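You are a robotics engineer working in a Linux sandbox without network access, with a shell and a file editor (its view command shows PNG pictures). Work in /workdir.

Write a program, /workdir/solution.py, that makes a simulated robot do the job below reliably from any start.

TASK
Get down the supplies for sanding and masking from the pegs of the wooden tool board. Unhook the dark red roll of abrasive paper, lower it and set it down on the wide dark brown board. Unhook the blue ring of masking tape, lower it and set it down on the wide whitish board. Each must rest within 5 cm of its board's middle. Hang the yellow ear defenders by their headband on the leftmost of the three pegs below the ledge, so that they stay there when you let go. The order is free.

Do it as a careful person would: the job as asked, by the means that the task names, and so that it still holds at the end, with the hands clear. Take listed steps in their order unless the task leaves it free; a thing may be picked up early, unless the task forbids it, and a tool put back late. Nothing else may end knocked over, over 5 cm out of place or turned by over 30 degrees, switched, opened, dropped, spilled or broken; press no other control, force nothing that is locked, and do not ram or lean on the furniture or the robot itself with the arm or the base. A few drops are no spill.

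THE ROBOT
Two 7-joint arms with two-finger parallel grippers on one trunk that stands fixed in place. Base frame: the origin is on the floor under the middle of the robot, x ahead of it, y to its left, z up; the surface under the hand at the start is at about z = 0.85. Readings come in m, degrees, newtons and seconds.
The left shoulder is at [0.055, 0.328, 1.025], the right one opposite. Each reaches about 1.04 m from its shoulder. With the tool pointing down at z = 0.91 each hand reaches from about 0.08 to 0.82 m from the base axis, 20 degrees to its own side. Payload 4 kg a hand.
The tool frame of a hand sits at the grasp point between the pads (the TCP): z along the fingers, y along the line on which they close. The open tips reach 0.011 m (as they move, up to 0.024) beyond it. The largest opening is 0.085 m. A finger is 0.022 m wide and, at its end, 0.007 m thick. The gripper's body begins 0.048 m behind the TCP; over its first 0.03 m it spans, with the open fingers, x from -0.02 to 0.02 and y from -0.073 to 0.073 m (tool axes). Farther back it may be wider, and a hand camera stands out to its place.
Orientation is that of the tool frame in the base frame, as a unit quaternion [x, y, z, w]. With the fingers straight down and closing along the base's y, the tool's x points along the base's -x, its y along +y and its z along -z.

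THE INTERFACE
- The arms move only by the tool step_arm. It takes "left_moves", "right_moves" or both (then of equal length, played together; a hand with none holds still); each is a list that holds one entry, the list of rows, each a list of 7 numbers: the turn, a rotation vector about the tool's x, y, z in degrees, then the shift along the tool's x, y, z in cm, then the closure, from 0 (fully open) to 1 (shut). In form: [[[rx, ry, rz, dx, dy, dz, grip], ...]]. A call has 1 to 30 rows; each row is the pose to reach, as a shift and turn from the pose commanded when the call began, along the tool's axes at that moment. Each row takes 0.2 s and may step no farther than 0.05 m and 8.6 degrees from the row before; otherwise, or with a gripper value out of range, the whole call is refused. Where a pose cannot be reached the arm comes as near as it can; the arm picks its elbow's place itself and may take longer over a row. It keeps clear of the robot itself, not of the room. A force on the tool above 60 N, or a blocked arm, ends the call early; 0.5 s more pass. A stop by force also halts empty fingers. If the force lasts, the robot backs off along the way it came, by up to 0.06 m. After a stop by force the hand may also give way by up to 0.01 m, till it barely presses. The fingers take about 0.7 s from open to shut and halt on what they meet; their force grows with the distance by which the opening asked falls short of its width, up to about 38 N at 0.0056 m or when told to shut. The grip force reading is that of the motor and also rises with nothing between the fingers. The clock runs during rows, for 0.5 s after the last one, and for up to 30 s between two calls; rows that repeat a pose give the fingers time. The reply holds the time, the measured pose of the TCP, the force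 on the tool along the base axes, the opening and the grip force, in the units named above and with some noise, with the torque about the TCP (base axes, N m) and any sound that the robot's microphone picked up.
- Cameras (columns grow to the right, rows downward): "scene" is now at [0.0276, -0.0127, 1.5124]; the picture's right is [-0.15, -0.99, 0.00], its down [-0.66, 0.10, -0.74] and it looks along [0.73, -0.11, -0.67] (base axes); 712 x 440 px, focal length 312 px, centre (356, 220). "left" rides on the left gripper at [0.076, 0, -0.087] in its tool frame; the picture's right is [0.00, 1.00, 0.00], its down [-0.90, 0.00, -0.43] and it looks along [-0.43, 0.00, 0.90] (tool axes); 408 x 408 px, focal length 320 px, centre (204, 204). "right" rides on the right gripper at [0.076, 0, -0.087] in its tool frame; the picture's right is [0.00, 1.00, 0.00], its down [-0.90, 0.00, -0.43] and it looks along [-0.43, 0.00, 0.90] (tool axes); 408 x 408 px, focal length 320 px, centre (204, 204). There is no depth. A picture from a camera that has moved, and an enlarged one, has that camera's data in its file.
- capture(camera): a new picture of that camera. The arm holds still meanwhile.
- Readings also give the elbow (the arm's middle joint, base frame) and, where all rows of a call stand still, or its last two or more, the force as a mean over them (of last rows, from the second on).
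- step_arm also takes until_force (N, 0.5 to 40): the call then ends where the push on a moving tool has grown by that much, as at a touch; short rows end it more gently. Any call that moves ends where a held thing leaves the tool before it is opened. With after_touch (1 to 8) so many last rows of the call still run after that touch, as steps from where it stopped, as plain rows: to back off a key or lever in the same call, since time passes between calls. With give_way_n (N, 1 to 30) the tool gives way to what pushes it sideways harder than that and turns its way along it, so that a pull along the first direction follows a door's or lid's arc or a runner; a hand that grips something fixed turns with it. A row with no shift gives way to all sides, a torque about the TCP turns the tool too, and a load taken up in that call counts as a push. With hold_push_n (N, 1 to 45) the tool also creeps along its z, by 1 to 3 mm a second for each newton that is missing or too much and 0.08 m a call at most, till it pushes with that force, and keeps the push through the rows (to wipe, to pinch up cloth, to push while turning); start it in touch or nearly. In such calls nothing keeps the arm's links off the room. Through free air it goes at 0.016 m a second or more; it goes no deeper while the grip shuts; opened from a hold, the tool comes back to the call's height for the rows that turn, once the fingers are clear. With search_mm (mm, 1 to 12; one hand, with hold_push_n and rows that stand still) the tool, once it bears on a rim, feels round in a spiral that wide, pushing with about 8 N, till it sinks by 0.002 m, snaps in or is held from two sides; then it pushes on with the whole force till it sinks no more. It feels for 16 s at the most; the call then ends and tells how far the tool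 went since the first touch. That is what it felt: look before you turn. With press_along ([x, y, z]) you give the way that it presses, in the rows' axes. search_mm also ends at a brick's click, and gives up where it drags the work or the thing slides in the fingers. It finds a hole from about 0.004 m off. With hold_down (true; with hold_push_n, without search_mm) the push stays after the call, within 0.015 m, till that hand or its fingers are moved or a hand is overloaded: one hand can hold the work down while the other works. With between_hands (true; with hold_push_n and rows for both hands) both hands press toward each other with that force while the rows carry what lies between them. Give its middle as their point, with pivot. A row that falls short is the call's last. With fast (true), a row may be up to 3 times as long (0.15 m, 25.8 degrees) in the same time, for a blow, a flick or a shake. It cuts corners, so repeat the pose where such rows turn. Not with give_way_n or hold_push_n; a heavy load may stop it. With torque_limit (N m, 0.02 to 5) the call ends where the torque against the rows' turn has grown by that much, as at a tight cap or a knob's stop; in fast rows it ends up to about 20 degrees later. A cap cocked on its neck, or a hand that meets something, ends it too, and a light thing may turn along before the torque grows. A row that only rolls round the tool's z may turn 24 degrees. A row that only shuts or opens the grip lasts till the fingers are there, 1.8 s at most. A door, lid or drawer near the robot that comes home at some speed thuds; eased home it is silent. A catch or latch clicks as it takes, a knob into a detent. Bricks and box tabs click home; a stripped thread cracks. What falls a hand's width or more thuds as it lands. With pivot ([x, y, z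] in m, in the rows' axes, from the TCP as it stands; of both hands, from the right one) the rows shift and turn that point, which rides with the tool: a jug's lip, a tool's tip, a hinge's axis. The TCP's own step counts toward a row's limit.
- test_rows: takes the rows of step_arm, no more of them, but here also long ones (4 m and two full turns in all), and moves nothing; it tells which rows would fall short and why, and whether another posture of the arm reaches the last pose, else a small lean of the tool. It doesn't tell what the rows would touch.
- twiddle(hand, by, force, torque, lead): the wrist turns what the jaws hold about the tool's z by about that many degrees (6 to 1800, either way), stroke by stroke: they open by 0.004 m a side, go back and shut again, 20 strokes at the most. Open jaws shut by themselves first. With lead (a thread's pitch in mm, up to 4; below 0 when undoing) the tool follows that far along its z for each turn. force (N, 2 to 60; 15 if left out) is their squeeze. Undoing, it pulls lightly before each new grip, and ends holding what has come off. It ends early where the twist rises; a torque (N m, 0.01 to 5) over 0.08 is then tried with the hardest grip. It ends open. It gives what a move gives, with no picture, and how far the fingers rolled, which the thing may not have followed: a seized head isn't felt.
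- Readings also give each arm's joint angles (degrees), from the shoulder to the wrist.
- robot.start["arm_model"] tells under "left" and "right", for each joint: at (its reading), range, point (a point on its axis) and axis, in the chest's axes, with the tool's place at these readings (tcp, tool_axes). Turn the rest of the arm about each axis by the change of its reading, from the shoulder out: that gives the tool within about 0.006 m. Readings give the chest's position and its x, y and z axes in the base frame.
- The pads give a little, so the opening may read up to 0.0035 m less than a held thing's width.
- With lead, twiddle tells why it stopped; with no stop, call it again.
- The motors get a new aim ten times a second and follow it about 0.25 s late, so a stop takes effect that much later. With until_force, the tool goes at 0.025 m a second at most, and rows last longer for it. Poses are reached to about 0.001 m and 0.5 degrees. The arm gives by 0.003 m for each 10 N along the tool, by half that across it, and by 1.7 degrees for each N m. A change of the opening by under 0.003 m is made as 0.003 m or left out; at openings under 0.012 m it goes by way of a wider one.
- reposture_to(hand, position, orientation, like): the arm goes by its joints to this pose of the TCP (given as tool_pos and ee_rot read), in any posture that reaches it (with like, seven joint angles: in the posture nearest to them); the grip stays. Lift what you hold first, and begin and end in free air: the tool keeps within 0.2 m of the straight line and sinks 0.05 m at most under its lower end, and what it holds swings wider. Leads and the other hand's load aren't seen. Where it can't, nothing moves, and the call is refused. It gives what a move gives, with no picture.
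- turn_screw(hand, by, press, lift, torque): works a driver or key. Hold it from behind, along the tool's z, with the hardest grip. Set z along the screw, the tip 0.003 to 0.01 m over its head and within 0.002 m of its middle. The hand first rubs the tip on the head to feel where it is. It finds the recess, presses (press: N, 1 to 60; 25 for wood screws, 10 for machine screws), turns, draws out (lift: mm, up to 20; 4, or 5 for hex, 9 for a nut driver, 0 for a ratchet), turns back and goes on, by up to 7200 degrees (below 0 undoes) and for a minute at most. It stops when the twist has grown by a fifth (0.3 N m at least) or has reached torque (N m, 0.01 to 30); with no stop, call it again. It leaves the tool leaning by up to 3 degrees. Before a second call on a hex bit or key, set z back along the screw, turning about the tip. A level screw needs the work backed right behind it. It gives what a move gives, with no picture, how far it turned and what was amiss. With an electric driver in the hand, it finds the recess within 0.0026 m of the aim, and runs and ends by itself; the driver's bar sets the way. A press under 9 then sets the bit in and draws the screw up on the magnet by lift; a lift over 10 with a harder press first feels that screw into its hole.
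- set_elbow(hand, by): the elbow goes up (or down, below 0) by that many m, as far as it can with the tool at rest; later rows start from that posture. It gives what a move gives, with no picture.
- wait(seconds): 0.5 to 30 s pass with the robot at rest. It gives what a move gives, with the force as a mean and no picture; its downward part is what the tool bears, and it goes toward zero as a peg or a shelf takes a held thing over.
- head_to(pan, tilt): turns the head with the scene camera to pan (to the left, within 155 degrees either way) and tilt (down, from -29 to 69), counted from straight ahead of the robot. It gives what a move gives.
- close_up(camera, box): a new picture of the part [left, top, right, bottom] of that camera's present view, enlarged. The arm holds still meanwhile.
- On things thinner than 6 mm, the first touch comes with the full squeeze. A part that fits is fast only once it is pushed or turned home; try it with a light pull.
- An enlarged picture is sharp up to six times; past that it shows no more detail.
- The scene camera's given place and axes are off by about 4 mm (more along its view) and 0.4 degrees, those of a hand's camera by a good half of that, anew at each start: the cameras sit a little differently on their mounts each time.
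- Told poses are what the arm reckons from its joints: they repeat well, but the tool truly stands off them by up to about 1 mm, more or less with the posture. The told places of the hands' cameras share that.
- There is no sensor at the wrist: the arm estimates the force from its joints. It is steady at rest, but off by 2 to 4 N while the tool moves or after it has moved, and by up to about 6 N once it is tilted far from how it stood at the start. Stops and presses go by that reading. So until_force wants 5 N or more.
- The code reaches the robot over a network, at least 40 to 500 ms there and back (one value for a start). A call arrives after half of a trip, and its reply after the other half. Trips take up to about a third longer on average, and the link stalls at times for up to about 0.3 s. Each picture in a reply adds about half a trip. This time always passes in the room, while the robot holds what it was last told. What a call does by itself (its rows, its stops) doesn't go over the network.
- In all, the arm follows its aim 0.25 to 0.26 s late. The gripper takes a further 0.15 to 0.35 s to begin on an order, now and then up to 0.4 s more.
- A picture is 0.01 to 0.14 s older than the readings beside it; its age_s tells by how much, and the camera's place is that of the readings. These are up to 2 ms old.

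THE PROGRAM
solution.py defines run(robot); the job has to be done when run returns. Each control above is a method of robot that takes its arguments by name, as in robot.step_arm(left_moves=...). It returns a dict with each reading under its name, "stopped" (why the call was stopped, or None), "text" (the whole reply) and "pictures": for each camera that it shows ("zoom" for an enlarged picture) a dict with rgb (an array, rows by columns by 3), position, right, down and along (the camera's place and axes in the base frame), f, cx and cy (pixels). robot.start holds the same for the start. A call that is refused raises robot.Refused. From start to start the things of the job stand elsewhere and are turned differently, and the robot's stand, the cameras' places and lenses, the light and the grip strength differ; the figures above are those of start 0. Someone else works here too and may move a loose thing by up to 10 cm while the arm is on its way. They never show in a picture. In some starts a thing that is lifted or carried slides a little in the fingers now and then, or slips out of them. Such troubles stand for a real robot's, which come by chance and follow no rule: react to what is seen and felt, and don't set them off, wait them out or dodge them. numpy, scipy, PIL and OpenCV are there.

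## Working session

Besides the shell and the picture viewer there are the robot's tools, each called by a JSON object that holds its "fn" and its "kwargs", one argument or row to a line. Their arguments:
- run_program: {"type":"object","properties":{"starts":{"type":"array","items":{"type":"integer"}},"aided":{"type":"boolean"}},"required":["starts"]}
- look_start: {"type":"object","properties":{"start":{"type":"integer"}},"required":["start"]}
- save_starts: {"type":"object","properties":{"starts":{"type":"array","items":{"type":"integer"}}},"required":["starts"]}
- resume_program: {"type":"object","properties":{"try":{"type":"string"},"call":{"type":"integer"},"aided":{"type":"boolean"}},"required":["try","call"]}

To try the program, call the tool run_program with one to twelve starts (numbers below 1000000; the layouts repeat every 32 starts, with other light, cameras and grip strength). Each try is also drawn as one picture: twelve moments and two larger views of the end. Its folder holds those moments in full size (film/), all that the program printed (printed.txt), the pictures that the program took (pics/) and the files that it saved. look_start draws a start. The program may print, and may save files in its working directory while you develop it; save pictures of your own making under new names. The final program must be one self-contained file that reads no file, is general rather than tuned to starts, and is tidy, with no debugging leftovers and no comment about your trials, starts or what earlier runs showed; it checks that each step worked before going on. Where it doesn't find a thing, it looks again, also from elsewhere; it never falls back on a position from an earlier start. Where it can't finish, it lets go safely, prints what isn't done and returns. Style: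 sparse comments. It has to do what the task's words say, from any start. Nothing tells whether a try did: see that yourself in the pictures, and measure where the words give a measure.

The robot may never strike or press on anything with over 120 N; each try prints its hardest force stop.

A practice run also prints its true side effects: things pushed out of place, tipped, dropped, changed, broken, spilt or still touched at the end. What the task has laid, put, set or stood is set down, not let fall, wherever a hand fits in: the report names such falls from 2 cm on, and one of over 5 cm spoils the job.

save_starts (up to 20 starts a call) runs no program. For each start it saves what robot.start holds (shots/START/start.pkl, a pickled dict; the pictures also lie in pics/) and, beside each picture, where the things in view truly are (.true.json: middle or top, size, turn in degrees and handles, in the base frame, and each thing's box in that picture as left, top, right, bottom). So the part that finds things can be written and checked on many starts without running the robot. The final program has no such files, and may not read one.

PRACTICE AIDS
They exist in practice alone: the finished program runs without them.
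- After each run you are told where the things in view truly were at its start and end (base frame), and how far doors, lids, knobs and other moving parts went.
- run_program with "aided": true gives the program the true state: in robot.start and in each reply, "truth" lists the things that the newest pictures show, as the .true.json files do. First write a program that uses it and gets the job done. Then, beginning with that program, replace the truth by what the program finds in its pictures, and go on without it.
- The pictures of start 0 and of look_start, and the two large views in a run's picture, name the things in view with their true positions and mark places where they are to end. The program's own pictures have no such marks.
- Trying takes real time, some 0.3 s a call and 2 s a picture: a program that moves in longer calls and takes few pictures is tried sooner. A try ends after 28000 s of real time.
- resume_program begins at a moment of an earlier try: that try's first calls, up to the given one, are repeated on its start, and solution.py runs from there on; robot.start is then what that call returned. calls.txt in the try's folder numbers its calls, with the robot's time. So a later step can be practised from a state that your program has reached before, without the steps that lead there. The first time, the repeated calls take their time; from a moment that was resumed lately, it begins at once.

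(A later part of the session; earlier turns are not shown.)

```bash
cd /workdir; cat dev/30_ear.py dev/40_board.py
```

```text
# ---------------------------------------------------------------- ear defenders

# Their own frame: origin in the middle of the headband's arc, y toward its crown, z across the band.
BAND_RADIUS, BAND_HALF_WIDTH, CUP_DROP = 0.054, 0.016, 0.0835
DEFENDER_BALLS = np.array([[0.03, -CUP_DROP, 0, 0.052], [-0.03, -CUP_DROP, 0, 0.052], [0, 0.02, 0, 0.045]])


def band_point(degrees, radius=BAND_RADIUS):
    return radius * np.array([np.sin(np.radians(degrees)), np.cos(np.radians(degrees)), 0])


def defender_pieces():
    """Convex pieces as (points, label): 1 is black, 2 is yellow."""
    def section(degrees):
        half = BAND_HALF_WIDTH * min(1, (142 - abs(degrees)) / 55)
        return [band_point(degrees, BAND_RADIUS + r) + Z * z for r in (-0.0025, 0.0025) for z in (-half, half)]

    def cup(*slices):
        return np.vstack([circle(np.zeros(3), X, size, 16) * [1, 0.05, 0.041] + [x, -CUP_DROP, 0]
                          for x, size in slices])

    steps = np.linspace(-112, 112, 13)
    pieces = [(np.array(section(a) + section(b)), 1) for a, b in zip(steps, steps[1:])]
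    for side in ([1, 1, 1], [-1, 1, 1]):
        pieces.append((cup((0.0135, 0.9), (0.018, 0.97), (0.0275, 0.97)) * side, 1))
        pieces.append((cup((0.0275, 1), (0.035, 1), (0.051, 0.875), (0.059, 0.59)) * side, 2))
    return pieces


DEFENDERS = defender_pieces()


def lying(x, y, yaw):
    """Their pose when they lie on the bench, on both cups and the band's edge."""
    return np.array([x, y, BENCH + 0.026]), turn(Z, yaw) @ turn(X, -10.5)


def hanging(peg):
    """Their pose on the peg with this tip."""
    axes = turn(Y, PEG_SLOPE) @ frame(-X, Z)
    return peg - axes[:, 2] * 0.033 - axes[:, 1] * (BAND_RADIUS - 0.004 - PEG_RADIUS), axes


def nudged(pose, x):
    return pose[0] + x[:3], Rot.from_rotvec(x[3:]).as_matrix() @ pose[1]


def draw_defenders(view, origin, axes):
    image = np.zeros(view.shape, np.uint8)
    placed = [(origin + points @ axes.T, label) for points, label in DEFENDERS]
    for points, label in sorted(placed, key=lambda piece: -np.linalg.norm(piece[0].mean(0) - view.origin)):
        if view.depth(points).min() > 0.01:
            view.paint(image, points, label)
    return image


def defenders_score(views, pose, near):
    """Area, in square centimetres, that has the colour this pose calls for, less the area that has not."""
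    total = 0.0
    for view in views:
        image = draw_defenders(view, *pose)
        x, y, w, h = cv2.boundingRect(image)
        box = np.s_[y:y + h, x:x + w]
        agree = 2 * view.black[box][image[box] == 1].sum() + view.yellow[box][image[box] == 2].sum()
        total += agree * (100 * view.depth(near) / view.f) ** 2
    return total


def defenders_match(view, pose):
    """Share of their visible black parts, or of the yellow ones if less, that has the right colour."""
    image = draw_defenders(view, *pose) * (1 - view.hidden)
    black, yellow = image == 1, image == 2
    share = (view.black[black] > -0.5).sum() / max(black.sum(), 100)
    return min(share, (view.yellow[yellow] > -0.5).mean()) if yellow.sum() > 0.5 * black.sum() + 1 else share


def fit_lying(views, pose):
    origin, axes = pose
    start = np.array([*origin[:2], np.degrees(np.arctan2(-axes[0, 1], axes[1, 1]))])
    return lying(*start + climb(lambda d: defenders_score(views, lying(*start + d), origin), [0.008, 0.008, 6], 2))


def fit_loose(views, pose):
    return nudged(pose, climb(lambda d: defenders_score(views, nudged(pose, d), pose[0]),
                              [0.008] * 3 + [0.15] * 3, 3))


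def refit_defenders(views, pose):
    """Flat on the bench unless another pose is clearly the better one."""
    flat = fit_lying(views, pose)
    if min(defenders_match(v, flat) for v in views) > 0.8:
        return flat
    loose = fit_loose(views, pose)
    plain, free = (defenders_score(views, p, pose[0]) for p in (flat, loose))
    return loose if free > plain + 0.2 * abs(plain) else flat


def find_defenders(view, near=None):
    """Their pose on or just over the bench, or None."""
    count, labels, stats, middles = cv2.connectedComponentsWithStats(view.mask('yellow'))
    cups = []
    for i in 1 + np.argsort(-stats[1:count, cv2.CC_STAT_AREA])[:8]:
        p = view.at_height(middles[i], BENCH + 0.05)
        area = stats[i, cv2.CC_STAT_AREA] * (view.depth(p) / view.f) ** 2
        if 3e-4 < area < 0.012 and 0.1 < p[0] < 1.2 and (near is None or np.linalg.norm(p - near) < 0.3):
            cups.append(p)
    guesses = []
    for p, yaw, side in product(cups, range(0, 360, 15), (-0.043, 0.043)):
        pose = lying(*(p + turn(Z, yaw) @ [side, CUP_DROP, 0])[:2], yaw)
        guesses.append((defenders_score([view], pose, p), pose, p))
    best = None
    for _, pose, p in sorted(guesses, key=lambda g: -g[0])[:5]:
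        pose = fit_lying([view], pose)
        score = defenders_score([view], pose, p)
        if best is None or score > best[0]:
            best = score, pose
    if best is None:
        return None
    pose = refit_defenders([view], best[1])
    return pose if defenders_match(view, pose) > 0.55 and defenders_score([view], pose, pose[0]) > 20 else None


# ---------------------------------------------------------------- boards, pegs and free room

CELL = 0.004


def bench_grid(middle, half, z):
    xs, ys = (m + np.arange(-h, h, CELL) for m, h in zip(middle[:2], half))
    return np.stack(np.meshgrid(xs, ys, [z], indexing='ij'), -1)[:, :, 0]


def board_evidence(board, view, grid):
    """Per cell: 1 where it looks like the board, -1 like the bench, 0 where nothing can be told."""
    if board.pale:
        measure = -(view.warmth + 0.15 * view.light) / 0.15
    else:
        measure = (view.purple - 0.03 * view.light) / 0.11
    other = view.mask('blue') | view.mask('red') | view.mask('yellow') | (view.tint < -0.3) | (view.light < 3.3)
    layers = np.dstack([cv2.GaussianBlur(measure, (0, 0), 1.2), cv2.dilate(other, np.ones((5, 5)))])
    values, seen = view.sample(layers.astype(np.float32), grid)
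    seen &= values[..., 1] < 0.5
    level = values[..., 0]
    if seen.sum() < 200:
        return np.zeros(level.shape, np.float32)
    rough = np.percentile(level[seen], 30)
    level = level - np.median(level[seen & (level < rough + 0.5)])
    return (np.clip((level - 0.45) * 4, -1, 1) * (seen & (level < 2.2))).astype(np.float32)


def find_board(board, views, before=None):
    """The middle of the board's top and its long way, or None. With 'before' it follows a board seen earlier."""
    middle, half = (before[0], (0.27, 0.27)) if before else (np.array([0.55, 0]), (0.4, 0.9))
    grid = bench_grid(middle, half, BENCH + board.height)
    evidence = sum(board_evidence(board, view, grid) for view in views)
    cells = bench_grid(np.zeros(2), (0.16, 0.16), 0)
    best = None
    for yaw in range(0, 180, 3):
        axes = turn(Z, yaw)
        beyond = (np.abs(cells @ axes[:, :2]) - BOARD_SIZE / 2).max(-1)
        kernel = np.where(beyond < 0, 1.0, -0.7 * (beyond < 0.02)) * CELL ** 2 / BOARD_SIZE.prod()
        score = cv2.filter2D(evidence, -1, kernel.astype(np.float32), borderType=cv2.BORDER_CONSTANT)
        if before:
            score = score - 0.4 * np.linalg.norm(grid - before[0], axis=-1) + 0.05 * abs(axes[:, 0] @ before[1])
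        cell = np.unravel_index(np.argmax(score), score.shape)
        if best is None or score[cell] > best[0]:
            best = score[cell], grid[cell], axes[:, 0]
    log('board', board.name, best)  #D
    return best[1:] if best[0] > (0.25 if before else 0.6) else None


def off_board(point, place):
    """How far a point lies outside a board's outline."""
    d = point - place[0]
    return max(abs(d @ place[1]) - BOARD_SIZE[0] / 2, abs(d @ np.cross(Z, place[1])) - BOARD_SIZE[1] / 2)


def find_peg(views, near, slack):
    """The bare steel tip of a peg, and how clearly it shows in the worst of the views."""
    steps = [np.arange(-s, s, 0.001) for s in slack]
    grid = near + np.stack(np.meshgrid(*steps, indexing='ij'), -1).reshape(len(steps[0]), -1, 3)
    spots = []
    for view in views:
        size = PEG_RADIUS * view.f / view.depth(near)
        spot = cv2.GaussianBlur(view.warmth, (0, 0), 2.5 * size) - cv2.GaussianBlur(view.warmth, (0, 0), 0.6 * size)
        values, seen = view.sample(spot, grid)
        spots.append(values * seen)
    cell = np.unravel_index(np.argmax(np.sum(spots, 0) + np.min(spots, 0)), grid.shape[:2])
    return grid[cell], min(s[cell] for s in spots)


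def bare_bench(view):
    """Places on the bench, and how far each is from anything that stands on it."""
    grid = bench_grid(np.array([0.55, 0]), (0.45, 0.9), BENCH)
    odd = (np.abs(view.tint) > 0.1) | (np.abs(view.off_wood(view.purple)) > 0.07) | (view.off_wood(view.light) < -0.6)
    values, seen = view.sample(odd.astype(np.float32), grid)
    taken = cv2.medianBlur(((values > 0.5) | ~seen).astype(np.uint8), 5)
    return grid, cv2.distanceTransform(np.pad(1 - taken, 1), cv2.DIST_L2, 5)[1:-1, 1:-1] * CELL
```

```bash
cd /workdir; cat dev/50_arm.py dev/60_body.py
```

```text
# ---------------------------------------------------------------- arms

def rot_z(a):
    c, s, o, i = np.cos(a), np.sin(a), np.zeros_like(a), np.ones_like(a)
    return np.moveaxis(np.array([[c, -s, o], [s, c, o], [o, o, i]]), (0, 1), (-2, -1))


def rot_y(a):
    c, s, o, i = np.cos(a), np.sin(a), np.zeros_like(a), np.ones_like(a)
    return np.moveaxis(np.array([[c, o, s], [o, i, o], [-s, o, c]]), (0, 1), (-2, -1))


def euler_zyz(R, flip):
    return (np.arctan2(flip * R[:, 1, 2], flip * R[:, 0, 2]), flip * np.arccos(np.clip(R[:, 2, 2], -1, 1)),
            np.arctan2(flip * R[:, 2, 1], -flip * R[:, 2, 0]))


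class Arm:
    """Kinematics of one arm, worked out from the robot's own model of it."""

    def __init__(self, model, chest):
        points = np.array(model['point'] + [model['tcp']], float)
        axes = np.array(model['axis'], float)
        self.tool = np.array(model['tool_axes'], float).T
        for i, at in enumerate(model['at']):
            R = turn(axes[i], -at)
            points[i + 1:] = (points[i + 1:] - points[i]) @ R.T + points[i]
            axes[i + 1:] = axes[i + 1:] @ R.T
            self.tool = R @ self.tool
        self.points = points + chest
        self.sign = np.sign([axes[i, 1 if i % 2 else 2] for i in range(7)])
        self.low, self.high = np.array(model['range'], float).T
        self.shoulder = np.array([*self.points[0, :2], self.points[1, 2]])
        self.upper, self.fore, self.hand = np.diff(self.points[[1, 3, 5, 7], 2])

    def forward(self, q):
        """Elbow, wrist, TCP and tool axes for each row of joint angles."""
        a = np.radians(np.atleast_2d(q)) * self.sign
        R, p, places = np.eye(3), self.points[0], []
        for i in range(7):
            R = R @ (rot_y if i % 2 else rot_z)(a[:, i])
            p = p + R @ (self.points[i + 1] - self.points[i])
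            places.append(p)
        return places[2], places[4], places[6], R @ self.tool

    def postures(self, p, R):
        """Joint angles that reach a pose, for a sweep of elbow places."""
        line = p - self.hand * R[:, 2] - self.shoulder
        d = np.linalg.norm(line)
        if not 0.2 < d < self.upper + self.fore - 0.01:
            return np.zeros((0, 7))
        n = line / d
        up = unit(Z - n * n[2])
        swivel = np.radians(np.arange(-70, 71, 5.0))
        along = (d * d + self.upper ** 2 - self.fore ** 2) / (2 * d)
        out = np.outer(np.cos(swivel), up) + np.outer(np.sin(swivel), np.cross(n, up))
        elbow = n * along + out * np.sqrt(self.upper ** 2 - along ** 2)
        u, f = elbow / self.upper, (line - elbow) / self.fore
        y = np.cross(u, f)
        y /= np.linalg.norm(y, axis=1, keepdims=True)
        upper = np.stack([np.cross(y, u), y, u], -1)
        bend = np.arccos(np.clip((u * f).sum(1), -1, 1))
        wrist = np.swapaxes(upper @ rot_y(bend), 1, 2) @ R @ self.tool.T
        q = np.degrees(np.concatenate([np.column_stack([*euler_zyz(upper, a), bend, *euler_zyz(wrist, b)])
                                       for a in (1, -1) for b in (1, -1)])) * self.sign
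        return q[((q > self.low + 4) & (q < self.high - 4)).all(1)]

    def strain(self, q):
        """Low for an elbow-up posture far from the joints' ends and from a stretched arm."""
        room = np.minimum(q - self.low, self.high - q)
        return (((q / [110, 400, 55, 1e3, 90, 300, 200]) ** 2).sum(-1) + np.exp(-(room - 4) / 9).sum(-1) * 2
                + (np.maximum(60 - q[..., 3], 0) / 30) ** 2 + 0.4 * np.exp(-(q[..., 5] / 15) ** 2))

    def effort(self, p, R):
        q = self.postures(p, R)
        return self.strain(q).min() if len(q) else np.inf


# ---------------------------------------------------------------- moving

# Balls (x, y, z, radius) in the tool frame that cover fingers, gripper, camera and wrist.
HAND_BALLS = np.array([[0, 0.03, 0, 0.025], [0, -0.03, 0, 0.025], [0, 0.045, -0.055, 0.03], [0, -0.045, -0.055, 0.03],
                       [0.076, 0, -0.09, 0.025], [0, 0, -0.11, 0.05], [0.04, 0, -0.16, 0.06], [0, 0, -0.22, 0.05]])


class Body:
    """The robot's controls, with paths that keep clear of the room."""

    def __init__(self, robot):
        self.robot = robot
        self.now = robot.start
        chest = np.array(robot.start['chest position'])
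        self.arms = {h: Arm(robot.start['arm_model'][h], chest) for h in HANDS}
        self.closure = dict.fromkeys(HANDS, 0.0)
        self.load = dict.fromkeys(HANDS)
        self.peg = None

    def call(self, control, **args):
        reply = getattr(self.robot, control)(**args)
        if 'left_tool_pos' in reply:
            self.now = reply
        return reply

    def pose(self, hand):
        return np.array(self.now[hand + '_tool_pos']), Rot.from_quat(self.now[hand + '_ee_rot']).as_matrix()

    def joints(self, hand):
        return np.array(self.now[hand + '_joint angles'], float)

    def width(self, hand):
        return self.now[hand + '_gripper_width']

    def balls(self, hand, q, load=True):
        """Centres (postures, balls, 3) and radii of balls that cover the arm and what it holds."""
        arm = self.arms[hand]
        elbow, wrist, tcp, R = arm.forward(q)
        t = np.linspace(0, 1, 5)[:, None]
        upper = arm.shoulder + (elbow - arm.shoulder)[:, None] * t[:-1]
        fore = elbow[:, None] + (wrist - elbow)[:, None] * t
        tool = HAND_BALLS if self.load[hand] is None or not load else np.vstack([HAND_BALLS, self.load[hand]])
        centres = np.concatenate([upper, fore, tcp[:, None] + tool[:, :3] @ np.swapaxes(R, 1, 2)], 1)
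        return centres, np.concatenate([[0.07] * 5, [0.06] * 4, tool[:, 3]])

    def clearance(self, hand, q):
        """Least distance of each posture from the bench with its things, the tool board and the other arm."""
        centres, radii = self.balls(hand, q)
        x, y, z = np.moveaxis(centres, -1, 0)
        gaps = [np.maximum(z - BENCH - 0.07, 0.16 - x)]
        if self.peg is not None:
            ahead, left, up = np.moveaxis(centres - self.peg, -1, 0)
            gaps += [-0.03 - ahead,
                     np.maximum(-0.1 - ahead, z - BENCH - 0.2),
                     np.maximum(-0.42 - ahead, 0.33 - left)]
        other = HANDS[1 - HANDS.index(hand)]
        others, sizes = self.balls(other, self.joints(other))
        gaps.append((np.linalg.norm(centres[:, :, None] - others[0], axis=-1) - sizes).min(-1))
        return (np.min(gaps, 0) - radii)[:, 1:].min(1)

    def passable(self, hand, a, b):
        """Whether the straight joint path is clear, or at least never tighter than at its ends."""
        gaps = self.clearance(hand, np.linspace(a, b, 25))
        ramp = np.minimum(np.linspace(gaps[0], gaps[0] + 0.08, 25), np.linspace(gaps[-1] + 0.08, gaps[-1], 25))
        return bool((gaps >= np.minimum(ramp, 0.025) - 0.01).all())

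    def best_postures(self, hand, p, R, after, count=4):
        arm = self.arms[hand]
        q = arm.postures(p, R)
        if not len(q):
            return q
        cost = arm.strain(q) + np.abs(q - after).max(1) / 150 + 30 * np.maximum(0.02 - self.clearance(hand, q), 0)
        return q[np.argsort(cost)[:count]]

    def routes(self, hand, p, R):
        """Lists of (position, axes, joints) that lead to a pose, the simplest first."""
        q0, (p0, R0) = self.joints(hand), self.pose(hand)
        goals = self.best_postures(hand, p, R, q0, 8)[::2]
        for goal in goals:
            if self.passable(hand, q0, goal):
                yield [(p, R, goal)]
        inward = -np.sign(self.arms[hand].shoulder[1]) * Y
        for goal, size, way, share in product(goals[:2], (0.06, 0.14), (Z, Z - X, -X, inward, inward + Z - X),
                                              (0.5, 0.15, 0.85)):
            middle = q0 + (goal - q0) * share
            _, _, (pm,), (Rm,) = self.arms[hand].forward(middle)
            pm = pm + size * way
            for q in self.best_postures(hand, pm, Rm, middle, 1):
                if (self.clearance(hand, q)[0] > 0.015 and self.passable(hand, q0, q)
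                        and self.passable(hand, q, goal)):
                    yield [(pm, Rm, q), (p, R, goal)]

    def go(self, hand, p, R):
        """Travel through free air by the joints."""
        for _, route in zip(range(8), self.routes(hand, p, R)):
            try:
                for pw, Rw, q in route:
                    reply = self.call('reposture_to', hand=hand, position=pw.tolist(),
                                      orientation=Rot.from_matrix(Rw).as_quat().tolist(), like=q.tolist())
                    log('go', hand, pw, 'q', np.round(q), 'got', self.joints(hand), 'F', reply[hand + '_force'], 'w', self.width(hand), 't', reply['t'], reply['stopped'])  #D
                    self.check_load(hand)
                    if reply['stopped']:
                        raise Trouble(f"the {hand} arm was stopped: {reply['stopped']}")
                return
            except self.robot.Refused:
                log('refused', sys.exc_info()[1])  #D
                if np.abs(self.joints(hand) - route[0][2]).max() < 10:
                    break
        raise Trouble(f'the {hand} arm finds no clear way')

    def slide(self, hand, p, R=None, opening=None, step=0.025, touch=None):
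        """Move along a straight line. Tells whether a touch or stop ended it."""
        if opening is not None:
            self.closure[hand] = float(np.clip(1 - opening / 0.085, 0, 1))
        p0, R0 = self.pose(hand)
        shift = R0.T @ (p - p0)
        spin = np.zeros(3) if R is None else np.degrees(Rot.from_matrix(R0.T @ R).as_rotvec())
        n = int(np.clip(np.ceil(max(np.linalg.norm(shift) / step, np.linalg.norm(spin) / 5)), 2, 30))
        rows = [[*(spin * s).tolist(), *(shift * s * 100).tolist(), self.closure[hand]]
                for s in np.arange(1, n + 1) / n]
        guard = {'until_force': touch} if touch else {}
        reply = self.call('step_arm', **{hand + '_moves': [rows]}, **guard)
        log('slide', hand, p, 'at', self.pose(hand)[0], 'F', reply[hand + '_force'], 'M', reply[hand + '_moment'], 'w', self.width(hand), 't', reply['t'], reply['stopped'], {k: v for k, v in reply.items() if k not in self.robot.start and 'allow' not in k and k != 'truth'})  #D
        self.check_load(hand)
        if not reply['stopped'] and np.linalg.norm(self.pose(hand)[0] - p) > 0.012:
            raise Trouble(f'the {hand} arm falls short')
        return bool(reply['stopped'])

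    def grip(self, hand, opening):
        self.closure[hand] = float(np.clip(1 - opening / 0.085, 0, 1))
        reply = self.call('step_arm', **{hand + '_moves': [[[0] * 6 + [self.closure[hand]]] * 3]})
        log('grip', hand, opening, self.width(hand), reply[hand + '_finger_force'], reply[hand + '_force'], reply['stopped'])  #D
        return self.width(hand)

    def check_load(self, hand):
        if self.load[hand] is not None and self.width(hand) < 0.0015:
            self.load[hand] = None
            raise Trouble('it slipped out of the fingers')

    def park(self, hand):
        p = self.arms[hand].shoulder * [0, 1.35, 0] + [0.27, 0, BENCH + 0.33]
        if np.linalg.norm(self.pose(hand)[0] - p) > 0.02:
            self.go(hand, p, frame(-Z, -Y))

    def look(self, camera, box=None):
        if box is None:
            view = View(self.call('capture', camera=camera)['pictures'][camera])
        else:
            view = View(self.call('close_up', camera=camera, box=box)['pictures']['zoom'])
        return view
```

```bash
cd /workdir; cat dev/aided.py; echo -----------; cat dev/exp1.py; echo ----------; cat dev/util.py dev/util2.py dev/t_find.py
```

```text
def truth(b,name):
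    for t in b.call('capture',camera='scene')['truth']:
        if t['name']==name: return t
def tr(b,name):
    for t in b.now['truth']:
        if t['name']==name: return t
def ring_job(b,ring,tname,bname):
    c,a,m=find_ring(ring,b.look('scene'))
    T=truth(b,tname); c=np.array(T['centre']); B=truth(b,bname)
    a=a*np.sign(a[0])
    if b.peg is None: b.peg=c+[0,0,.033]
    inner=np.sqrt(ring.inner**2-.011**2); mid=(ring.outer+inner)/2; wall=ring.outer-inner
    bc=np.array(B['centre']); bc[2]=BENCH+ring.board.height; L=turn(Z,B['yaw'])@X
    opts=[]
    for h,s,e in product(HANDS,(1,-1),(1,-1)):
        R=frame(a,-Y); R2=frame(-Z,e*L)
        opts.append((b.arms[h].effort(c+s*mid*R[:,1],R)+b.arms[h].effort(bc+s*mid*R2[:,1]+.03*Z,R2),h,s,e))
    cost,h,s,e=min(opts); log(sorted(opts))
    R=frame(a,-Y)
    b.go(h,c-a*.15,R)
    v1=b.look(h); c,a,m=find_ring(ring,v1,c); a=a*np.sign(a[0]); log(c,a,m)
    R=frame(a,-Y)
    b.slide(h,c+s*mid*R[:,1]-a*.08,R,opening=wall+.018)
    v2=b.look(h); c,a,m=find_ring(ring,v2,c); a=a*np.sign(a[0]); log(c,a,m)
    R=frame(a,-Y)
    g=c+s*mid*R[:,1]+a*(min(ring.width-.005,.028)-ring.width/2-.023)
    b.slide(h,g-a*.04,R)
    b.slide(h,g,R,touch=8)
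    b.look(h)
    b.grip(h,0); b.look(h); log(tr(b,tname))
    b.load[h]=np.array([[0,-s*mid,.015,ring.outer]])
    b.slide(h,g+Z*.008,step=.004)
    b.slide(h,g+[-.09,0,.015],step=.012)
    log(b.call('wait',seconds=.5)[h+'_force']); b.look(h); log(tr(b,tname))
    R2=frame(-Z,e*L); p2=bc+s*mid*R2[:,1]
    b.go(h,p2+Z*.15,R2)
    log(b.call('wait',seconds=.5)[h+'_force']); b.look(h); b.look('scene'); log(tr(b,tname))
    B=truth(b,bname); bc[:2]=B['centre'][:2];p2=bc+s*mid*R2[:,1]
    b.slide(h,p2+Z*.05,R2); b.look(h)
    b.slide(h,p2+Z*.015,R2,touch=6,step=.004)
    b.look(h); log(tr(b,tname))
    b.load[h]=None
    b.grip(h,wall+.018)
    b.slide(h,b.pose(h)[0]+Z*.05,step=.015);b.look(h)
    b.slide(h,bc+Z*.16,opening=.085);b.look(h); log(tr(b,tname),tr(b,bname))
    b.park(h)

def ear_job(b):
    def obj(T):
        Ry=turn(Z,T['yaw'])@turn(X,-11)
        o=np.array(T['centre'])+turn(Z,T['yaw'])@Y*.04; o[2]=BENCH+.027
        return o,Ry
    o,E=obj(truth(b,'ear defenders'))
    peg=b.peg
    H=frame(-X,Z); ho=peg+[.028,0,.005-.05]
    opts=[]
    def grasp(s):
        rad=turn(Z,-s*40)@Y
        G=frame(-Z,rad)
        if G[:,0]@(Y-rad)<0: G=frame(-Z,-rad)
        return rad*.053+Z*.010,G
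    for h,s in product(HANDS,(1,-1)):
        g,G=grasp(s)
        opts.append((b.arms[h].effort(o+E@g,E@G)+b.arms[h].effort(ho+H@g,H@G),h,s))
    cost,h,s=min(opts); log(sorted(opts)); g,G=grasp(s)
    b.go(h,peg+[-.10,0.06,-.02],frame(X,-Y)); b.look(h)
    b.slide(h,peg+[-.10,-0.06,-.02]); b.look(h)
    b.slide(h,peg+[-.06,-0.0,.02]); b.look(h)
    b.slide(h,peg+[-.12,-0.0,-.02])
    b.go(h,o+E@g+Z*.16,E@G); b.look(h)
    o,E=obj(truth(b,'ear defenders'))
    b.slide(h,o+E@g+Z*.08,E@G,opening=.04); b.look(h)
    o,E=obj(truth(b,'ear defenders'))
    b.slide(h,o+E@(g+Z*.05),E@G); b.look(h)
    b.slide(h,o+E@g,E@G,touch=8); b.look(h)
    b.grip(h,0); b.look(h); log(b.call('wait',seconds=.5)[h+'_force'],tr(b,'ear defenders'))
    b.load[h]=np.array([[*G.T@(np.array(x)-g),.055] for x in([.03,-.083,0],[-.03,-.083,0],[0,0,0])])
    b.slide(h,o+E@g+Z*.13,step=.012); b.look(h);b.look('scene'); log(b.call('wait',seconds=.5)[h+'_force'],tr(b,'ear defenders'))
    t=ho+H@g
    b.go(h,t+[-.13,0,.022],H@G); b.look(h); b.look('scene'); log(tr(b,'ear defenders'))
    b.slide(h,t+[-.07,0,.022],H@G); b.look(h)
    b.slide(h,t+[0,0,.022],H@G,touch=8); b.look(h)
    b.slide(h,t+[0,0,-.008],H@G,touch=5,step=.004); b.look(h); log(tr(b,'ear defenders'))
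    b.load[h]=None
    b.grip(h,.024); b.look(h); log(tr(b,'ear defenders'))
    b.slide(h,b.pose(h)[0]-X*.06,step=.008); b.look(h)
    b.slide(h,peg+[-.16,0,-.05],frame(X,-Y),opening=.085); b.look(h); log(tr(b,'ear defenders'))
    b.park(h); b.look('scene'); log(tr(b,'ear defenders'))

def run(robot):
    b=Body(robot)
    for h in HANDS: b.park(h)
    for f in (lambda:ring_job(b,TAPE,'masking tape','ash board'),lambda:ring_job(b,ROLL,'abrasive roll','walnut board'),lambda:ear_job(b)):
        try: f()
        except Trouble as e:
            log('TROUBLE',e)
            for h in HANDS:
                b.look(h); b.look('scene'); b.load[h]=None
            b.call('wait',seconds=2)
            for h in HANDS:
                b.slide(h,b.pose(h)[0]+[-.03,0,.03],opening=.085);b.park(h)
            b.look('scene')
-----------
def run(robot):
    b=Body(robot); h='left'; b.peg=peg=np.array([.922,0,1.227]); b.closure[h]=.53
    def obj(T):
        Ry=turn(Z,T['yaw'])@turn(X,-11)
        o=np.array(T['centre'])+turn(Z,T['yaw'])@Y*.04; o[2]=BENCH+.027
        return o,Ry
    def truth():
        return [t for t in b.call('capture',camera=h)['truth'] if t['name']=='ear defenders'][0]
    def grasp(s,al,dz):
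        rad=turn(Z,-s*al)@Y
        G=frame(-Z,rad)
        if G[:,0]@(Y-rad)<0: G=frame(-Z,-rad)
        return rad*.052+Z*dz,G
    for al,dz in ((40,.020),(40,.016),(55,.014),(40,.013)):
        o,E=obj(truth()); g,G=grasp(-1,al,dz)
        b.slide(h,o+E@(g+Z*.04),E@G,opening=.04)
        b.slide(h,o+E@g,E@G)
        b.grip(h,0)
        b.slide(h,o+E@g+Z*.08,step=.012); b.call('wait',seconds=2); print('RESULT',al,dz,b.width(h),truth())
        if dz==.013: break
        b.slide(h,o+E@g,step=.012); b.grip(h,.04); b.slide(h,o+E@(g+Z*.05),E@G)
    b.slide(h,o+E@g+Z*.16,step=.012)
    H=frame(-X,Z); ho=peg+[.028,0,.005-.05]; t=ho+H@g
    b.load[h]=np.array([[*G.T@(np.array(x)-g),.055] for x in([.03,-.083,0],[-.03,-.083,0],[0,0,0])])
    for back in (.13,.17,.21,.26,.32):
        try:
            b.go(h,t+[-back,0,.022],H@G); print('OK',back); break
        except Trouble as e: print(back,e)
    b.look(h); b.look('scene')
    b.slide(h,t+[-.07,0,.022],H@G); print(truth())
    b.slide(h,t+[0,0,.022],H@G,touch=8); print(truth())
    b.slide(h,t+[0,0,-.008],H@G,touch=5,step=.004); print(truth())
    b.load[h]=None
    b.grip(h,.026); print(truth())
    b.slide(h,b.pose(h)[0]-X*.06,step=.008); print(truth())
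    b.slide(h,peg+[-.16,0,-.05],frame(X,-Y),opening=.085); print(truth())
    b.call('wait',seconds=3); print(truth())
    b.park(h); b.look('scene');b.look('scene',[260,40,400,160])
----------
import json, numpy as np
from PIL import Image
def load(path):
    d=json.load(open(path.replace('.png','.json')))
    d={k:(np.array(v) if isinstance(v,list) else v) for k,v in d.items()}
    d['rgb']=np.array(Image.open(path).convert('RGB')); return d
def ray(p,u,v):
    d=p['along']+p['right']*(u-p['cx'])/p['f']+p['down']*(v-p['cy'])/p['f']; return d/np.linalg.norm(d)
def tri(L):
    A=np.zeros((3,3));b=np.zeros(3)
    for p,u,v in L:
        d=ray(p,u,v);M=np.eye(3)-np.outer(d,d);A+=M;b+=M@p['position']
    x=np.linalg.solve(A,b)
    return x,[np.linalg.norm(np.cross(x-p['position'],ray(p,u,v))) for p,u,v in L]
import sys,time,pickle,glob; sys.path.insert(0,'dev')
from util import load,Image,json
def handview(f,w=.085):
    v=View(load(f))
    if 'left' in f or 'right' in f:
        c,s=.9015,.4327
        y=v.axes[0]; z=c*v.axes[2]-s*v.axes[1]; R=np.column_stack([np.cross(y,z),y,z]); p=v.origin-R@[.076,0,-.087]
        v.tool=(p,R)
        for b in finger_blocks(w): v.paint(v.hidden,p+b@R.T)
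    return v
def overlay(v,img):
    im=(255*(v.rgb/255)**.7).astype('u1')
    for l,c in ((1,(0,255,0)),(2,(255,0,255))):
        cv2.drawContours(im,cv2.findContours((img==l).astype('u1'),cv2.RETR_LIST,cv2.CHAIN_APPROX_NONE)[0],-1,c,1)
    return im
np.set_printoptions(precision=4,suppress=True,linewidth=200,legacy='1.25')
for f in ('00_head','dbg','10_view','20_ring','30_ear','40_board','50_arm','60_body','util2'): exec(open(f'dev/{f}.py').read())
def log(*a):
    global LB; LB=a
T_=[]
for s in range(20):
    st=pickle.load(open(f'shots/{s}/start.pkl','rb'))
    v=View(st['pictures']['scene'])
    class R: start=st
    b=Body(R)
    for h in HANDS:
        (c,),r=b.balls(h,b.joints(h))
        ball=np.array([unit(d) for d in product((-1,0,1),repeat=3) if any(d)])
        pts=c[:,None]+ball*r[:,None,None]*1.15
        for i in range(len(c)):
            P=pts[i:i+2].reshape(-1,3) if i<8 else np.vstack([pts[i],pts[14]]); P=P[v.depth(P)>.02]
            if len(P)>3: v.paint(v.hidden,P)
    T={t['name']:t for t in json.load(open(f'shots/{s}/pics/000_scene.true.json'))['things']}
    t=time.time();o=[]
    for r,n in ((TAPE,'ash board'),(ROLL,'walnut board')):
        find_board(r.board,[v]);sc,p,L=LB[2];o+=[round(sc,2),(p-T[n]['centre'])[:2].round(3),round(90-abs(90-angle(L,turn(Z,T[n]['yaw'])@X)))]
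    t1=time.time();e=find_defenders(v);E=T['ear defenders']
    print(s,*o,round(t1-t,1),e and ((e[0]-E['centre']-turn(Z,E['yaw'])@Y*.037+Z*.015).round(3),round(angle(e[1][:,1]*[1,1,0],turn(Z,E['yaw'])@Y),1),round(angle(e[1][:,2],Z)),round(defenders_match(v,e),2)),round(time.time()-t1,1))
    if s in (0,3,4,9,18):
        g=bench_grid([.55,0],(.4,.9),.87)
        T_.append(np.hstack([v.sample(v.rgb,g)[0][::-1,::-1]]+[np.dstack([x[::-1,::-1]]*3).astype('u1') for x in [board_evidence(r.board,v,g)*127+127 for r in (TAPE,ROLL)]+[np.clip(bare_bench(v)[1][12:212]*2500,0,255)]]))
Image.fromarray(np.vstack(T_)).save('tmp/a.png')
for f,w,r,p in [('028',.018,TAPE,(.521,-.177)),('032',.018,TAPE,(.521,-.177)),('034',.018,TAPE,(.521,-.177)),('040',.085,TAPE,(.521,-.177)),('066',.026,ROLL,(.491,-.449)),('070',.026,ROLL,(.491,-.449)),('078',.085,ROLL,(.491,-.449))]:
    v=handview(f'runs/005_start0/pics/{f}_right.png',w)
    for d in ([0,0,0],[.05,.06,0],[0,-.09,0]):
        find_board(r.board,[v],(np.array([*p,.87])+d,Y));print(f,d,round(LB[2][0],2),LB[2][1][:2]-p,end=' | ')
    o=find_ring(r,v); print(o and (o[0].round(3),o[1].round(2),round(o[2],2)))
V=[handview(f'runs/005_start0/pics/{f}_left.png') for f in ('085','087','089')]
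t=time.time();print(find_peg(V[:2],np.array([.93,0,1.23]),(.05,.015,.015)),find_peg(V,np.array([.93,0,1.23]),(.05,.015,.015)),find_peg(V,np.array([.93,0.04,1.2]),(.05,.015,.015)),time.time()-t)
v=View(load('runs/003_start0/pics/001_zoom.png'))
print(find_peg([v],np.array([.93,-.5,1.23]),(.01,.03,.03)),find_peg([v],np.array([.93,-.4,1.23]),(.01,.03,.03)))
```

```bash
cd /workdir; ls runs/005_start0 runs/005_start0/film; cat runs/005_start0/printed.txt | cut -c1-260 | head -120; cat shots/3/pics/000_scene.true.json | head -c 5000
```

```text
runs/005_start0:
calls.txt
film
film.png
pics
printed.txt
solution.py

runs/005_start0/film:
00_0s.png
01_20s.png
02_34s.png
03_51s.png
04_65s.png
05_66s.png
06_92s.png
07_104s.png
08_120s.png
09_136s.png
10_156s.png
11_170s.png
go left [0.27   0.4455 1.18  ] q [-11. -10.  13.  91.   2.  99.  25.] got [-13.1 -10.2  12.4  90.9   2.   99.2  25.6] F [2.0, 0.9, 0.0] w 0.0853 t 10.0 None
go right [ 0.27   -0.4455  1.18  ] q [-11. -10.  13.  91.   2.  99.  25.] got [-11.4 -10.5  13.4  91.    2.4  99.1  24.9] F [0.6, 0.8, -0.8] w 0.0853 t 19.6 None
[(1.2195695794889654, 'right', 1, 1), (1.5184859222507614, 'left', -1, 1), (2.122613741698249, 'right', 1, -1), (2.1553498704691787, 'left', 1, -1), (inf, 'left', -1, -1), (inf, 'left', 1, 1), (inf, 'right', -1, -1), (inf, 'right', -1, 1)]
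go right [0.7763 0.0165 1.2255] q [ 50.  38.  15.  65.  76.  42. -93.] got [ 49.9  37.9  14.6  65.1  76.1  41.9 -93.2] F [1.6, -1.0, -0.8] w 0.0853 t 27.8 None
[ 0.924  -0.0017  1.1954] [ 0.9623 -0.2304 -0.1447] 0.9434633027522936
slide right [ 0.8365 -0.0282  1.2085] at [ 0.8371 -0.029   1.2093] F [2.6, -2.7, -0.3] M [-0.01, -0.17, 0.28] w 0.0377 t 29.8 None {}
[ 0.9238 -0.0018  1.1955] [ 0.9637 -0.2303 -0.1348] 0.893888354186718
slide right [ 0.8597 -0.034   1.2045] at [ 0.8594 -0.0339  1.2032] F [1.7, -2.2, -1.2] M [-0.23, -0.26, 0.21] w 0.0377 t 31.5 None {}
slide right [ 0.8983 -0.0432  1.1991] at [ 0.8984 -0.0429  1.1991] F [-0.1, -4.9, -0.3] M [-0.03, -0.36, 0.83] w 0.0377 t 33.9 None {}
grip right 0 0.019 37.7 [0.5, -4.1, -0.8] None
{'name': 'masking tape', 'centre': [0.922, -0.001, 1.196], 'size': [0.112, 0.112, 0.025], 'yaw': -103.0, 'tilt': 83, 'foot_top_z': [1.133, 1.259]}
slide right [ 0.8983 -0.0432  1.2071] at [ 0.898  -0.0435  1.2071] F [0.2, -3.7, -3.6] M [-0.33, -0.57, 0.29] w 0.019 t 37.6 None {}
slide right [ 0.8083 -0.0432  1.2141] at [ 0.8091 -0.0438  1.2142] F [2.2, -1.3, -2.1] M [-0.24, -0.35, 0.09] w 0.019 t 40.2 None {}
[2.1, -1.4, -2.0]
{'name': 'masking tape', 'centre': [0.833, -0.001, 1.211], 'size': [0.112, 0.112, 0.025], 'yaw': -102.0, 'tilt': 84, 'foot_top_z': [1.148, 1.273]}
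go right [ 0.6465 -0.2491  1.1341] q [ 35.  24.  10.  77.  41.  65. -55.] got [ 33.8  23.3   9.4  77.5  41.3  65.  -55.1] F [3.3, 0.7, -2.2] w 0.0173 t 45.2 None
go right [ 0.5242 -0.2231  1.02  ] q [13. 24. -0. 80.  0. 75. -9.] got [12.2 24.  -0.9 80.7  0.4 75.  -9. ] F [0.8, 1.2, -3.0] w 0.0173 t 48.6 None
[0.9, 0.8, -2.6]
{'name': 'masking tape', 'centre': [0.521, -0.177, 1.006], 'size': [0.112, 0.112, 0.025], 'yaw': -73.0, 'tilt': 0, 'foot_top_z': [0.993, 1.018]}
slide right [ 0.5242 -0.2231  0.92  ] at [ 0.5245 -0.2231  0.9205] F [0.3, 0.9, -1.6] M [-0.17, -0.03, -0.01] w 0.0173 t 52.6 None {}
slide right [ 0.5242 -0.2231  0.885 ] at [ 0.5241 -0.2233  0.8963] F [0.8, 0.0, 0.9] M [-0.06, 0.08, -0.14] w 0.0173 t 55.5 stopped in row 9 (right hand): the force on the tool changed by as much as was asked; the commanded pose now lies on the row's line, as 
{'name': 'masking tape', 'centre': [0.521, -0.177, 0.883], 'size': [0.112, 0.112, 0.025], 'yaw': -73.0, 'tilt': 0, 'foot_top_z': [0.87, 0.895]}
grip right 0.03762693304105358 0.0381 0.1 [0.8, 0.1, 0.7] None
slide right [ 0.5241 -0.2233  0.9463] at [ 0.5241 -0.223   0.9468] F [1.9, 1.7, 0.1] M [-0.23, 0.2, -0.1] w 0.0381 t 59.3 None {}
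slide right [ 0.521 -0.177  1.03 ] at [ 0.5209 -0.1769  1.0304] F [1.2, -0.3, -1.9] M [-0.04, 0.01, -0.02] w 0.0847 t 61.2 None {}
{'name': 'masking tape', 'centre': [0.521, -0.177, 0.882], 'size': [0.112, 0.112, 0.025], 'yaw': -73.0, 'tilt': 0, 'foot_top_z': [0.87, 0.895]} {'name': 'ash board', 'centre': [0.521, -0.177, 0.86], 'size': [0.24, 0.11, 0.02], 'yaw': -86.0, 'tilt': 0, 'foot_to
go right [ 0.27   -0.4455  1.18  ] q [-11. -10.  13.  91.   2.  99.  25.] got [ -9.9 -10.7  14.7  91.1   2.6  99.1  24.7] F [2.7, 1.2, -2.6] w 0.0847 t 64.6 None
[(0.15177082300323064, 'right', -1, -1), (0.2310593013373861, 'right', 1, -1), (0.9502950444612207, 'right', -1, 1), (1.2859399269594198, 'right', 1, 1), (inf, 'left', -1, -1), (inf, 'left', -1, 1), (inf, 'left', 1, -1), (inf, 'left', 1, 1)]
go right [ 0.7717 -0.2718  1.2117] q [  2.  22.   0. 106.  11. -37.  -9.] got [  1.1  22.   -0.8 105.7  10.9 -36.2  -8.7] F [0.4, -3.8, -2.7] w 0.0847 t 73.9 None
[ 0.9236 -0.2512  1.208 ] [ 0.9729  0.2225 -0.0632] 0.8758175634429232
slide right [ 0.8377 -0.2336  1.2135] at [ 0.8378 -0.235   1.2136] F [0.4, -3.0, -1.6] M [-0.08, -0.69, 0.18] w 0.0459 t 76.1 None {}
[ 0.9238 -0.2509  1.2078] [ 0.9752  0.2083 -0.0747] 0.8523922788399964
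slide right [ 0.8645 -0.2266  1.2123] at [ 0.8641 -0.2259  1.2122] F [-0.1, -1.3, -1.4] M [-0.01, -0.65, -0.1] w 0.0459 t 77.8 None {}
slide right [ 0.9036 -0.2182  1.2094] at [ 0.9038 -0.2183  1.2098] F [1.2, -2.4, -1.7] M [-0.02, -0.65, 0.25] w 0.0459 t 80.1 None {}
grip right 0 0.0258 38.0 [0.9, -3.4, -1.8] None
{'name': 'abrasive roll', 'centre': [0.92, -0.251, 1.208], 'size': [0.1, 0.1, 0.036], 'yaw': -79.0, 'tilt': 87, 'foot_top_z': [1.148, 1.267]}
slide right [ 0.9036 -0.2182  1.2174] at [ 0.9035 -0.2186  1.2185] F [0.8, -2.8, -5.4] M [0.09, -0.72, 0.24] w 0.0258 t 84.2 None {}
slide right [ 0.8136 -0.2182  1.2244] at [ 0.8135 -0.2182  1.2239] F [1.1, -2.7, -2.3] M [-0.11, -0.41, 0.28] w 0.0258 t 86.6 None {}
[0.2, -2.4, -2.2]
{'name': 'abrasive roll', 'centre': [0.83, -0.251, 1.222], 'size': [0.1, 0.1, 0.036], 'yaw': -79.0, 'tilt': 87, 'foot_top_z': [1.162, 1.282]}
go right [ 0.6583 -0.3675  1.1231] q [-3. 12. -0. 94.  4. 31.  4.] got [-3.5 11.8 -0.9 94.4  4.1 30.7  3.9] F [-0.7, -1.7, -1.0] w 0.0258 t 92.1 None
go right [ 0.4891 -0.4128  1.022 ] q [-11.  19.   0.  88.   0.  73.  14.] got [-10.9  18.8   0.2  88.2  -0.1  72.9  14.4] F [0.5, 1.4, -3.4] w 0.0258 t 95.2 None
[0.4, 1.0, -3.2]
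{'name': 'abrasive roll', 'centre': [0.492, -0.448, 1.0], 'size': [0.1, 0.1, 0.036], 'yaw': -98.0, 'tilt': 0, 'foot_top_z': [0.982, 1.018]}
slide right [ 0.4891 -0.4128  0.922 ] at [ 0.4883 -0.4135  0.9219] F [1.0, 1.2, -1.2] M [-0.18, 0.15, 0.03] w 0.0258 t 99.4 None {}
slide right [ 0.4891 -0.4128  0.887 ] at [ 0.4881 -0.4129  0.9121] F [-0.4, 1.7, 0.1] M [-0.15, 0.03, 0.07] w 0.0258 t 101.6 stopped in row 5 (right hand): the force on the tool changed by as much as was asked; the commanded pose now lies on the row's line, as
{'name': 'abrasive roll', 'centre': [0.49, -0.449, 0.89], 'size': [0.1, 0.1, 0.036], 'yaw': -99.0, 'tilt': 0, 'foot_top_z': [0.872, 0.908]}
grip right 0.045550055679356355 0.0452 0.0 [0.0, 1.9, -0.2] None
slide right [ 0.4881 -0.4129  0.9621] at [ 0.4885 -0.4132  0.9626] F [1.2, 1.4, -0.6] M [-0.24, 0.07, -0.22] w 0.0452 t 105.4 None {}
slide right [ 0.491 -0.449  1.032] at [ 0.4913 -0.4483  1.0317] F [-0.6, 1.3, -2.7] M [-0.28, -0.13, -0.02] w 0.0853 t 107.5 None {}
{'name': 'abrasive roll', 'centre': [0.49, -0.449, 0.89], 'size': [0.1, 0.1, 0.036], 'yaw': -99.0, 'tilt': 0, 'foot_top_z': [0.872, 0.908]} {'name': 'walnut board', 'centre': [0.491, -0.449, 0.861], 'size': [0.24, 0.11, 0.022], 'yaw': 93.0, 'tilt': 0, 'foot_to
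go right [ 0.27   -0.4455  1.18  ] q [-29. -10.   0.  91.  -0.  99.  29.] got [-27.   -9.9   1.8  90.7   0.2  99.1  28.6] F [1.1, 1.1, -1.2] w 0.0853 t 110.2 None
[(2.26669516195976, 'left', -1), (2.284456188867344, 'right', 1), (2.5697320843509424, 'right', -1), (2.5806663079045906, 'left', 1)]
go left [0.428  0.2697 1.1674] q [10. -4. -0. 90.  1. 77. -0.] got [ 6.4 -3.8 -3.7 90.3  1.2 77.   0.5] F [0.4, 1.5, 1.2] w 0.0853 t 113.0 None
go left [0.822 0.06  1.207] q [ 31.  37.   0.  82. -51. -42.  42.] got [ 31.7  36.9   1.9  82.6 -50.1 -40.6  40.8] F [0.2, 0.2, -0.4] w 0.0853 t 119.9 None
slide left [ 0.822 -0.06   1.207] at [ 0.8226 -0.0599  1.2076] F [-0.8, 2.4, -1.5] M [0.07, -0.18, -0.33] w 0.0853 t 122.1 None {}
slide left [0.862 0.    1.247] at [ 0.8618 -0.0004  1.2475] F [-0.5, 2.2, -1.5] M [0.18, -0.13, -0.44] w 0.0853 t 124.1 None {}
slide left [0.802 0.    1.207] at [0.8013 0.0005 1.207 ] F [0.2, 1.6, -0.8] M [0.18, 0.05, -0.2] w 0.0853 t 125.8 None {}
go left [0.2982 0.2148 1.0391] q [ 13.  -6.  -0. 114. -12.  71. -38.] got [ 12.6  -5.9   0.1 114.4 -11.7  71.4 -37.6] F [1.1, 0.6, -0.1] w 0.0853 t 132.6 None
slide left [0.2982 0.2148 0.9591] at [0.2975 0.2146 0.9587] F [1.4, 2.1, 0.9] M [-0.21, 0.24, 0.0] w 0.0401 t 135.4 None {}
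slide left [0.3    0.2241 0.9282] at [0.301 0.224 0.928] F [-0.4, 1.6, 1.9] M [-0.12, -0.07, 0.04] w 0.0401 t 137.4 None {}
slide left [0.2982 0.2148 0.8791] at [0.2977 0.2143 0.8793] F [0.3, 2.0, 1.1] M [-0.16, 0.15, -0.07] w 0.0401 t 140.6 None {}
grip left 0 0.0112 38.0 [0.7, 1.6, 1.2] None
[0.8, 1.6, 1.3] {'name': 'ear defenders', 'centre': [0.312, 0.132, 0.891], 'size': [0.126, 0.191, 0.082], 'yaw': -12.0, 'tilt': 0, 'foot_top_z': [0.85, 0.932], 'handles': [[0.331, 0.219, 0.867]]}
slide left [0.2982 0.2148 1.0091] at [0.2974 0.2164 1.0086] F [-0.2, 2.4, -1.5] M [0.05, 0.04, -0.13] w 0.0204 t 147.7 None {}
[-0.3, 2.7, -1.0] {'name': 'ear defenders', 'centre': [0.309, 0.131, 1.011], 'size': [0.126, 0.191, 0.082], 'yaw': -12.0, 'tilt': 18, 'foot_top_z': [0.938, 1.083], 'handles': [[0.329, 0.221, 1.006]]}
refused it found no way there; nothing moved
refused it found no way there; nothing moved
go left [0.642  0.0244 1.1944] q [ 24.  13.  -0.  91. -21.  21.  19.] got [ 22.5  13.   -2.   90.6 -19.7  20.7  18. ] F [-0.9, 2.7, -4.0] w 0.0112 t 154.7 None
refused it found no way there; nothing moved
TROUBLE the left arm finds no clear way
slide left [0.6123 0.0241 1.2236] at [0.6123 0.0244 1.225 ] F [-0.1, 2.1, -0.3] M [-0.13, 0.13, -0.35] w 0.0853 t 161.0 None {}
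go left [0.4646 0.114  1.3458] q [ 13. -10. -12.  79.  -4.  61.   0.] got [15.5 -9.4 -9.7 78.7 -3.  61.7 -0.4] F [1.0, 2.3, 0.2] w 0.0853 t 163.9 None
go left [0.27   0.4455 1.18  ] q [-29. -10.  -0.  91.  -0.  99.  29.] got [-27.   -9.9   1.7  90.7   0.3  99.   28.6] F [-0.6, 1.4, 1.7] w 0.0853 t 166.7 None
slide right [ 0.2398 -0.4457  1.2099] at [ 0.2401 -0.4458  1.21  ] F [2.0, 0.1, -1.3] M [-0.12, 0.24, -0.07] w 0.0853 t 167.9 None {}
go right [ 0.27   -0.4455  1.18  ] q [-29. -10.   0.  91.  -0.  99.  29.] got [-26.5  -9.6   2.   90.6   0.3  99.2  28.5] F [1.3, 0.9, 0.4] w 0.0853 t 169.2 None
{"time_s": 0.0, "things": [{"name": "abrasive roll", "centre": [0.92, -0.25, 1.207], "size": [0.1, 0.1, 0.036], "yaw": -78.0, "tilt": 87, "foot_top_z": [1.147, 1.268], "box": [329, 68, 365, 108]}, {"name": "walnut board", "centre": [0.394, -0.369, 0.861], "size": [0.24, 0.11, 0.022], "yaw": 3.0, "tilt": 0, "foot_top_z": [0.85, 0.872], "box": [410, 257, 504, 354]}, {"name": "masking tape", "centre": [0.922, 0.0, 1.194], "size": [0.112, 0.112, 0.025], "yaw": -103.0, "tilt": 83, "foot_top_z": [1.13, 1.259], "box": [236, 80, 280, 125]}, {"name": "ash board", "centre": [0.384, -0.16, 0.86], "size": [0.24, 0.11, 0.02], "yaw": 16.0, "tilt": 0, "foot_top_z": [0.85, 0.87], "box": [326, 278, 426, 387]}, {"name": "ear defenders", "centre": [0.384, 0.121, 0.891], "size": [0.126, 0.191, 0.082], "yaw": -169.0, "tilt": 0, "foot_top_z": [0.85, 0.932], "handles": [[0.402, 0.033, 0.867]], "box": [189, 321, 289, 400]}, {"name": "left peg", "top": [0.96, 0.0, 1.229], "size": [0.01, 0.076], "yaw": -90.0}, {"name": "walnut offcut", "centre": [0.33, 0.32, 0.862], "size": [0.09, 0.04, 0.025], "yaw": -90.0, "tilt": 0, "foot_top_z": [0.85, 0.875], "box": [101, 395, 165, 437]}, {"name": "walnut block",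 "centre": [0.43, 0.38, 0.867], "size": [0.11, 0.06, 0.035], "yaw": -96.0, "tilt": 0, "foot_top_z": [0.85, 0.885], "box": [71, 348, 150, 394]}, {"name": "drill guard", "centre": [0.602, 0.502, 1.189], "handles": [[0.584, 0.459, 1.2]], "moves": "turns", "axis": [0.0, 0.0, -1.0], "pivot": [0.635, 0.558, 1.24], "now": 0.0, "shut_open": [0.0, 100.0], "box": [0, 206, 27, 237]}, {"name": "ash offcut", "centre": [0.265, 0.29, 0.862], "size": [0.07, 0.04, 0.025], "yaw": -60.0, "tilt": 0, "foot_top_z": [0.85, 0.875], "box": [138, 423, 170, 440]}, {"name": "ash block", "centre": [0.45, 0.52, 0.867], "size": [0.11, 0.06, 0.035], "yaw": -82.0, "tilt": 0, "foot_top_z": [0.85, 0.885], "box": [0, 353, 78, 411]}, {"name": "left dowel", "centre": [0.57, 0.2, 0.898], "moves": "slides", "axis": [0.0, 0.0, -1.0], "now": 0.0, "shut_open": [0.0, 0.014], "box": [202, 281, 209, 291]}, {"name": "dowelled rail", "centre": [0.57, 0.13, 0.87], "size": [0.24, 0.055, 0.04], "yaw": -90.0, "tilt": 0, "foot_top_z": [0.85, 0.89], "box": [184, 265, 290, 313]}, {"name": "right dowel", "centre": [0.57, 0.06, 0.898], "moves": "slides", "axis": [0.0, 0.0, -1.0], "now": 0.0, "shut_open": [0.0, 0.014], "box": [263, 268, 268, 278]}, {"name": "felt polishing block", "centre": [0.7, -0.32, 0.871], "size": [0.05, 0.04, 0.042], "yaw": -57.0, "tilt": 0, "foot_top_z": [0.85, 0.892], "box": [380, 211, 399, 233]}, {"name": "middle bench drawer", "centre": [0.429, -0.375, 0.695], "handles": [[0.194, -0.375, 0.725]], "moves": "slides", "axis": [-1.0, 0.0, 0.0], "now": 0.0, "shut_open": [0.0, 0.36], "box": [362, 378, 531, 438]}]}
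```

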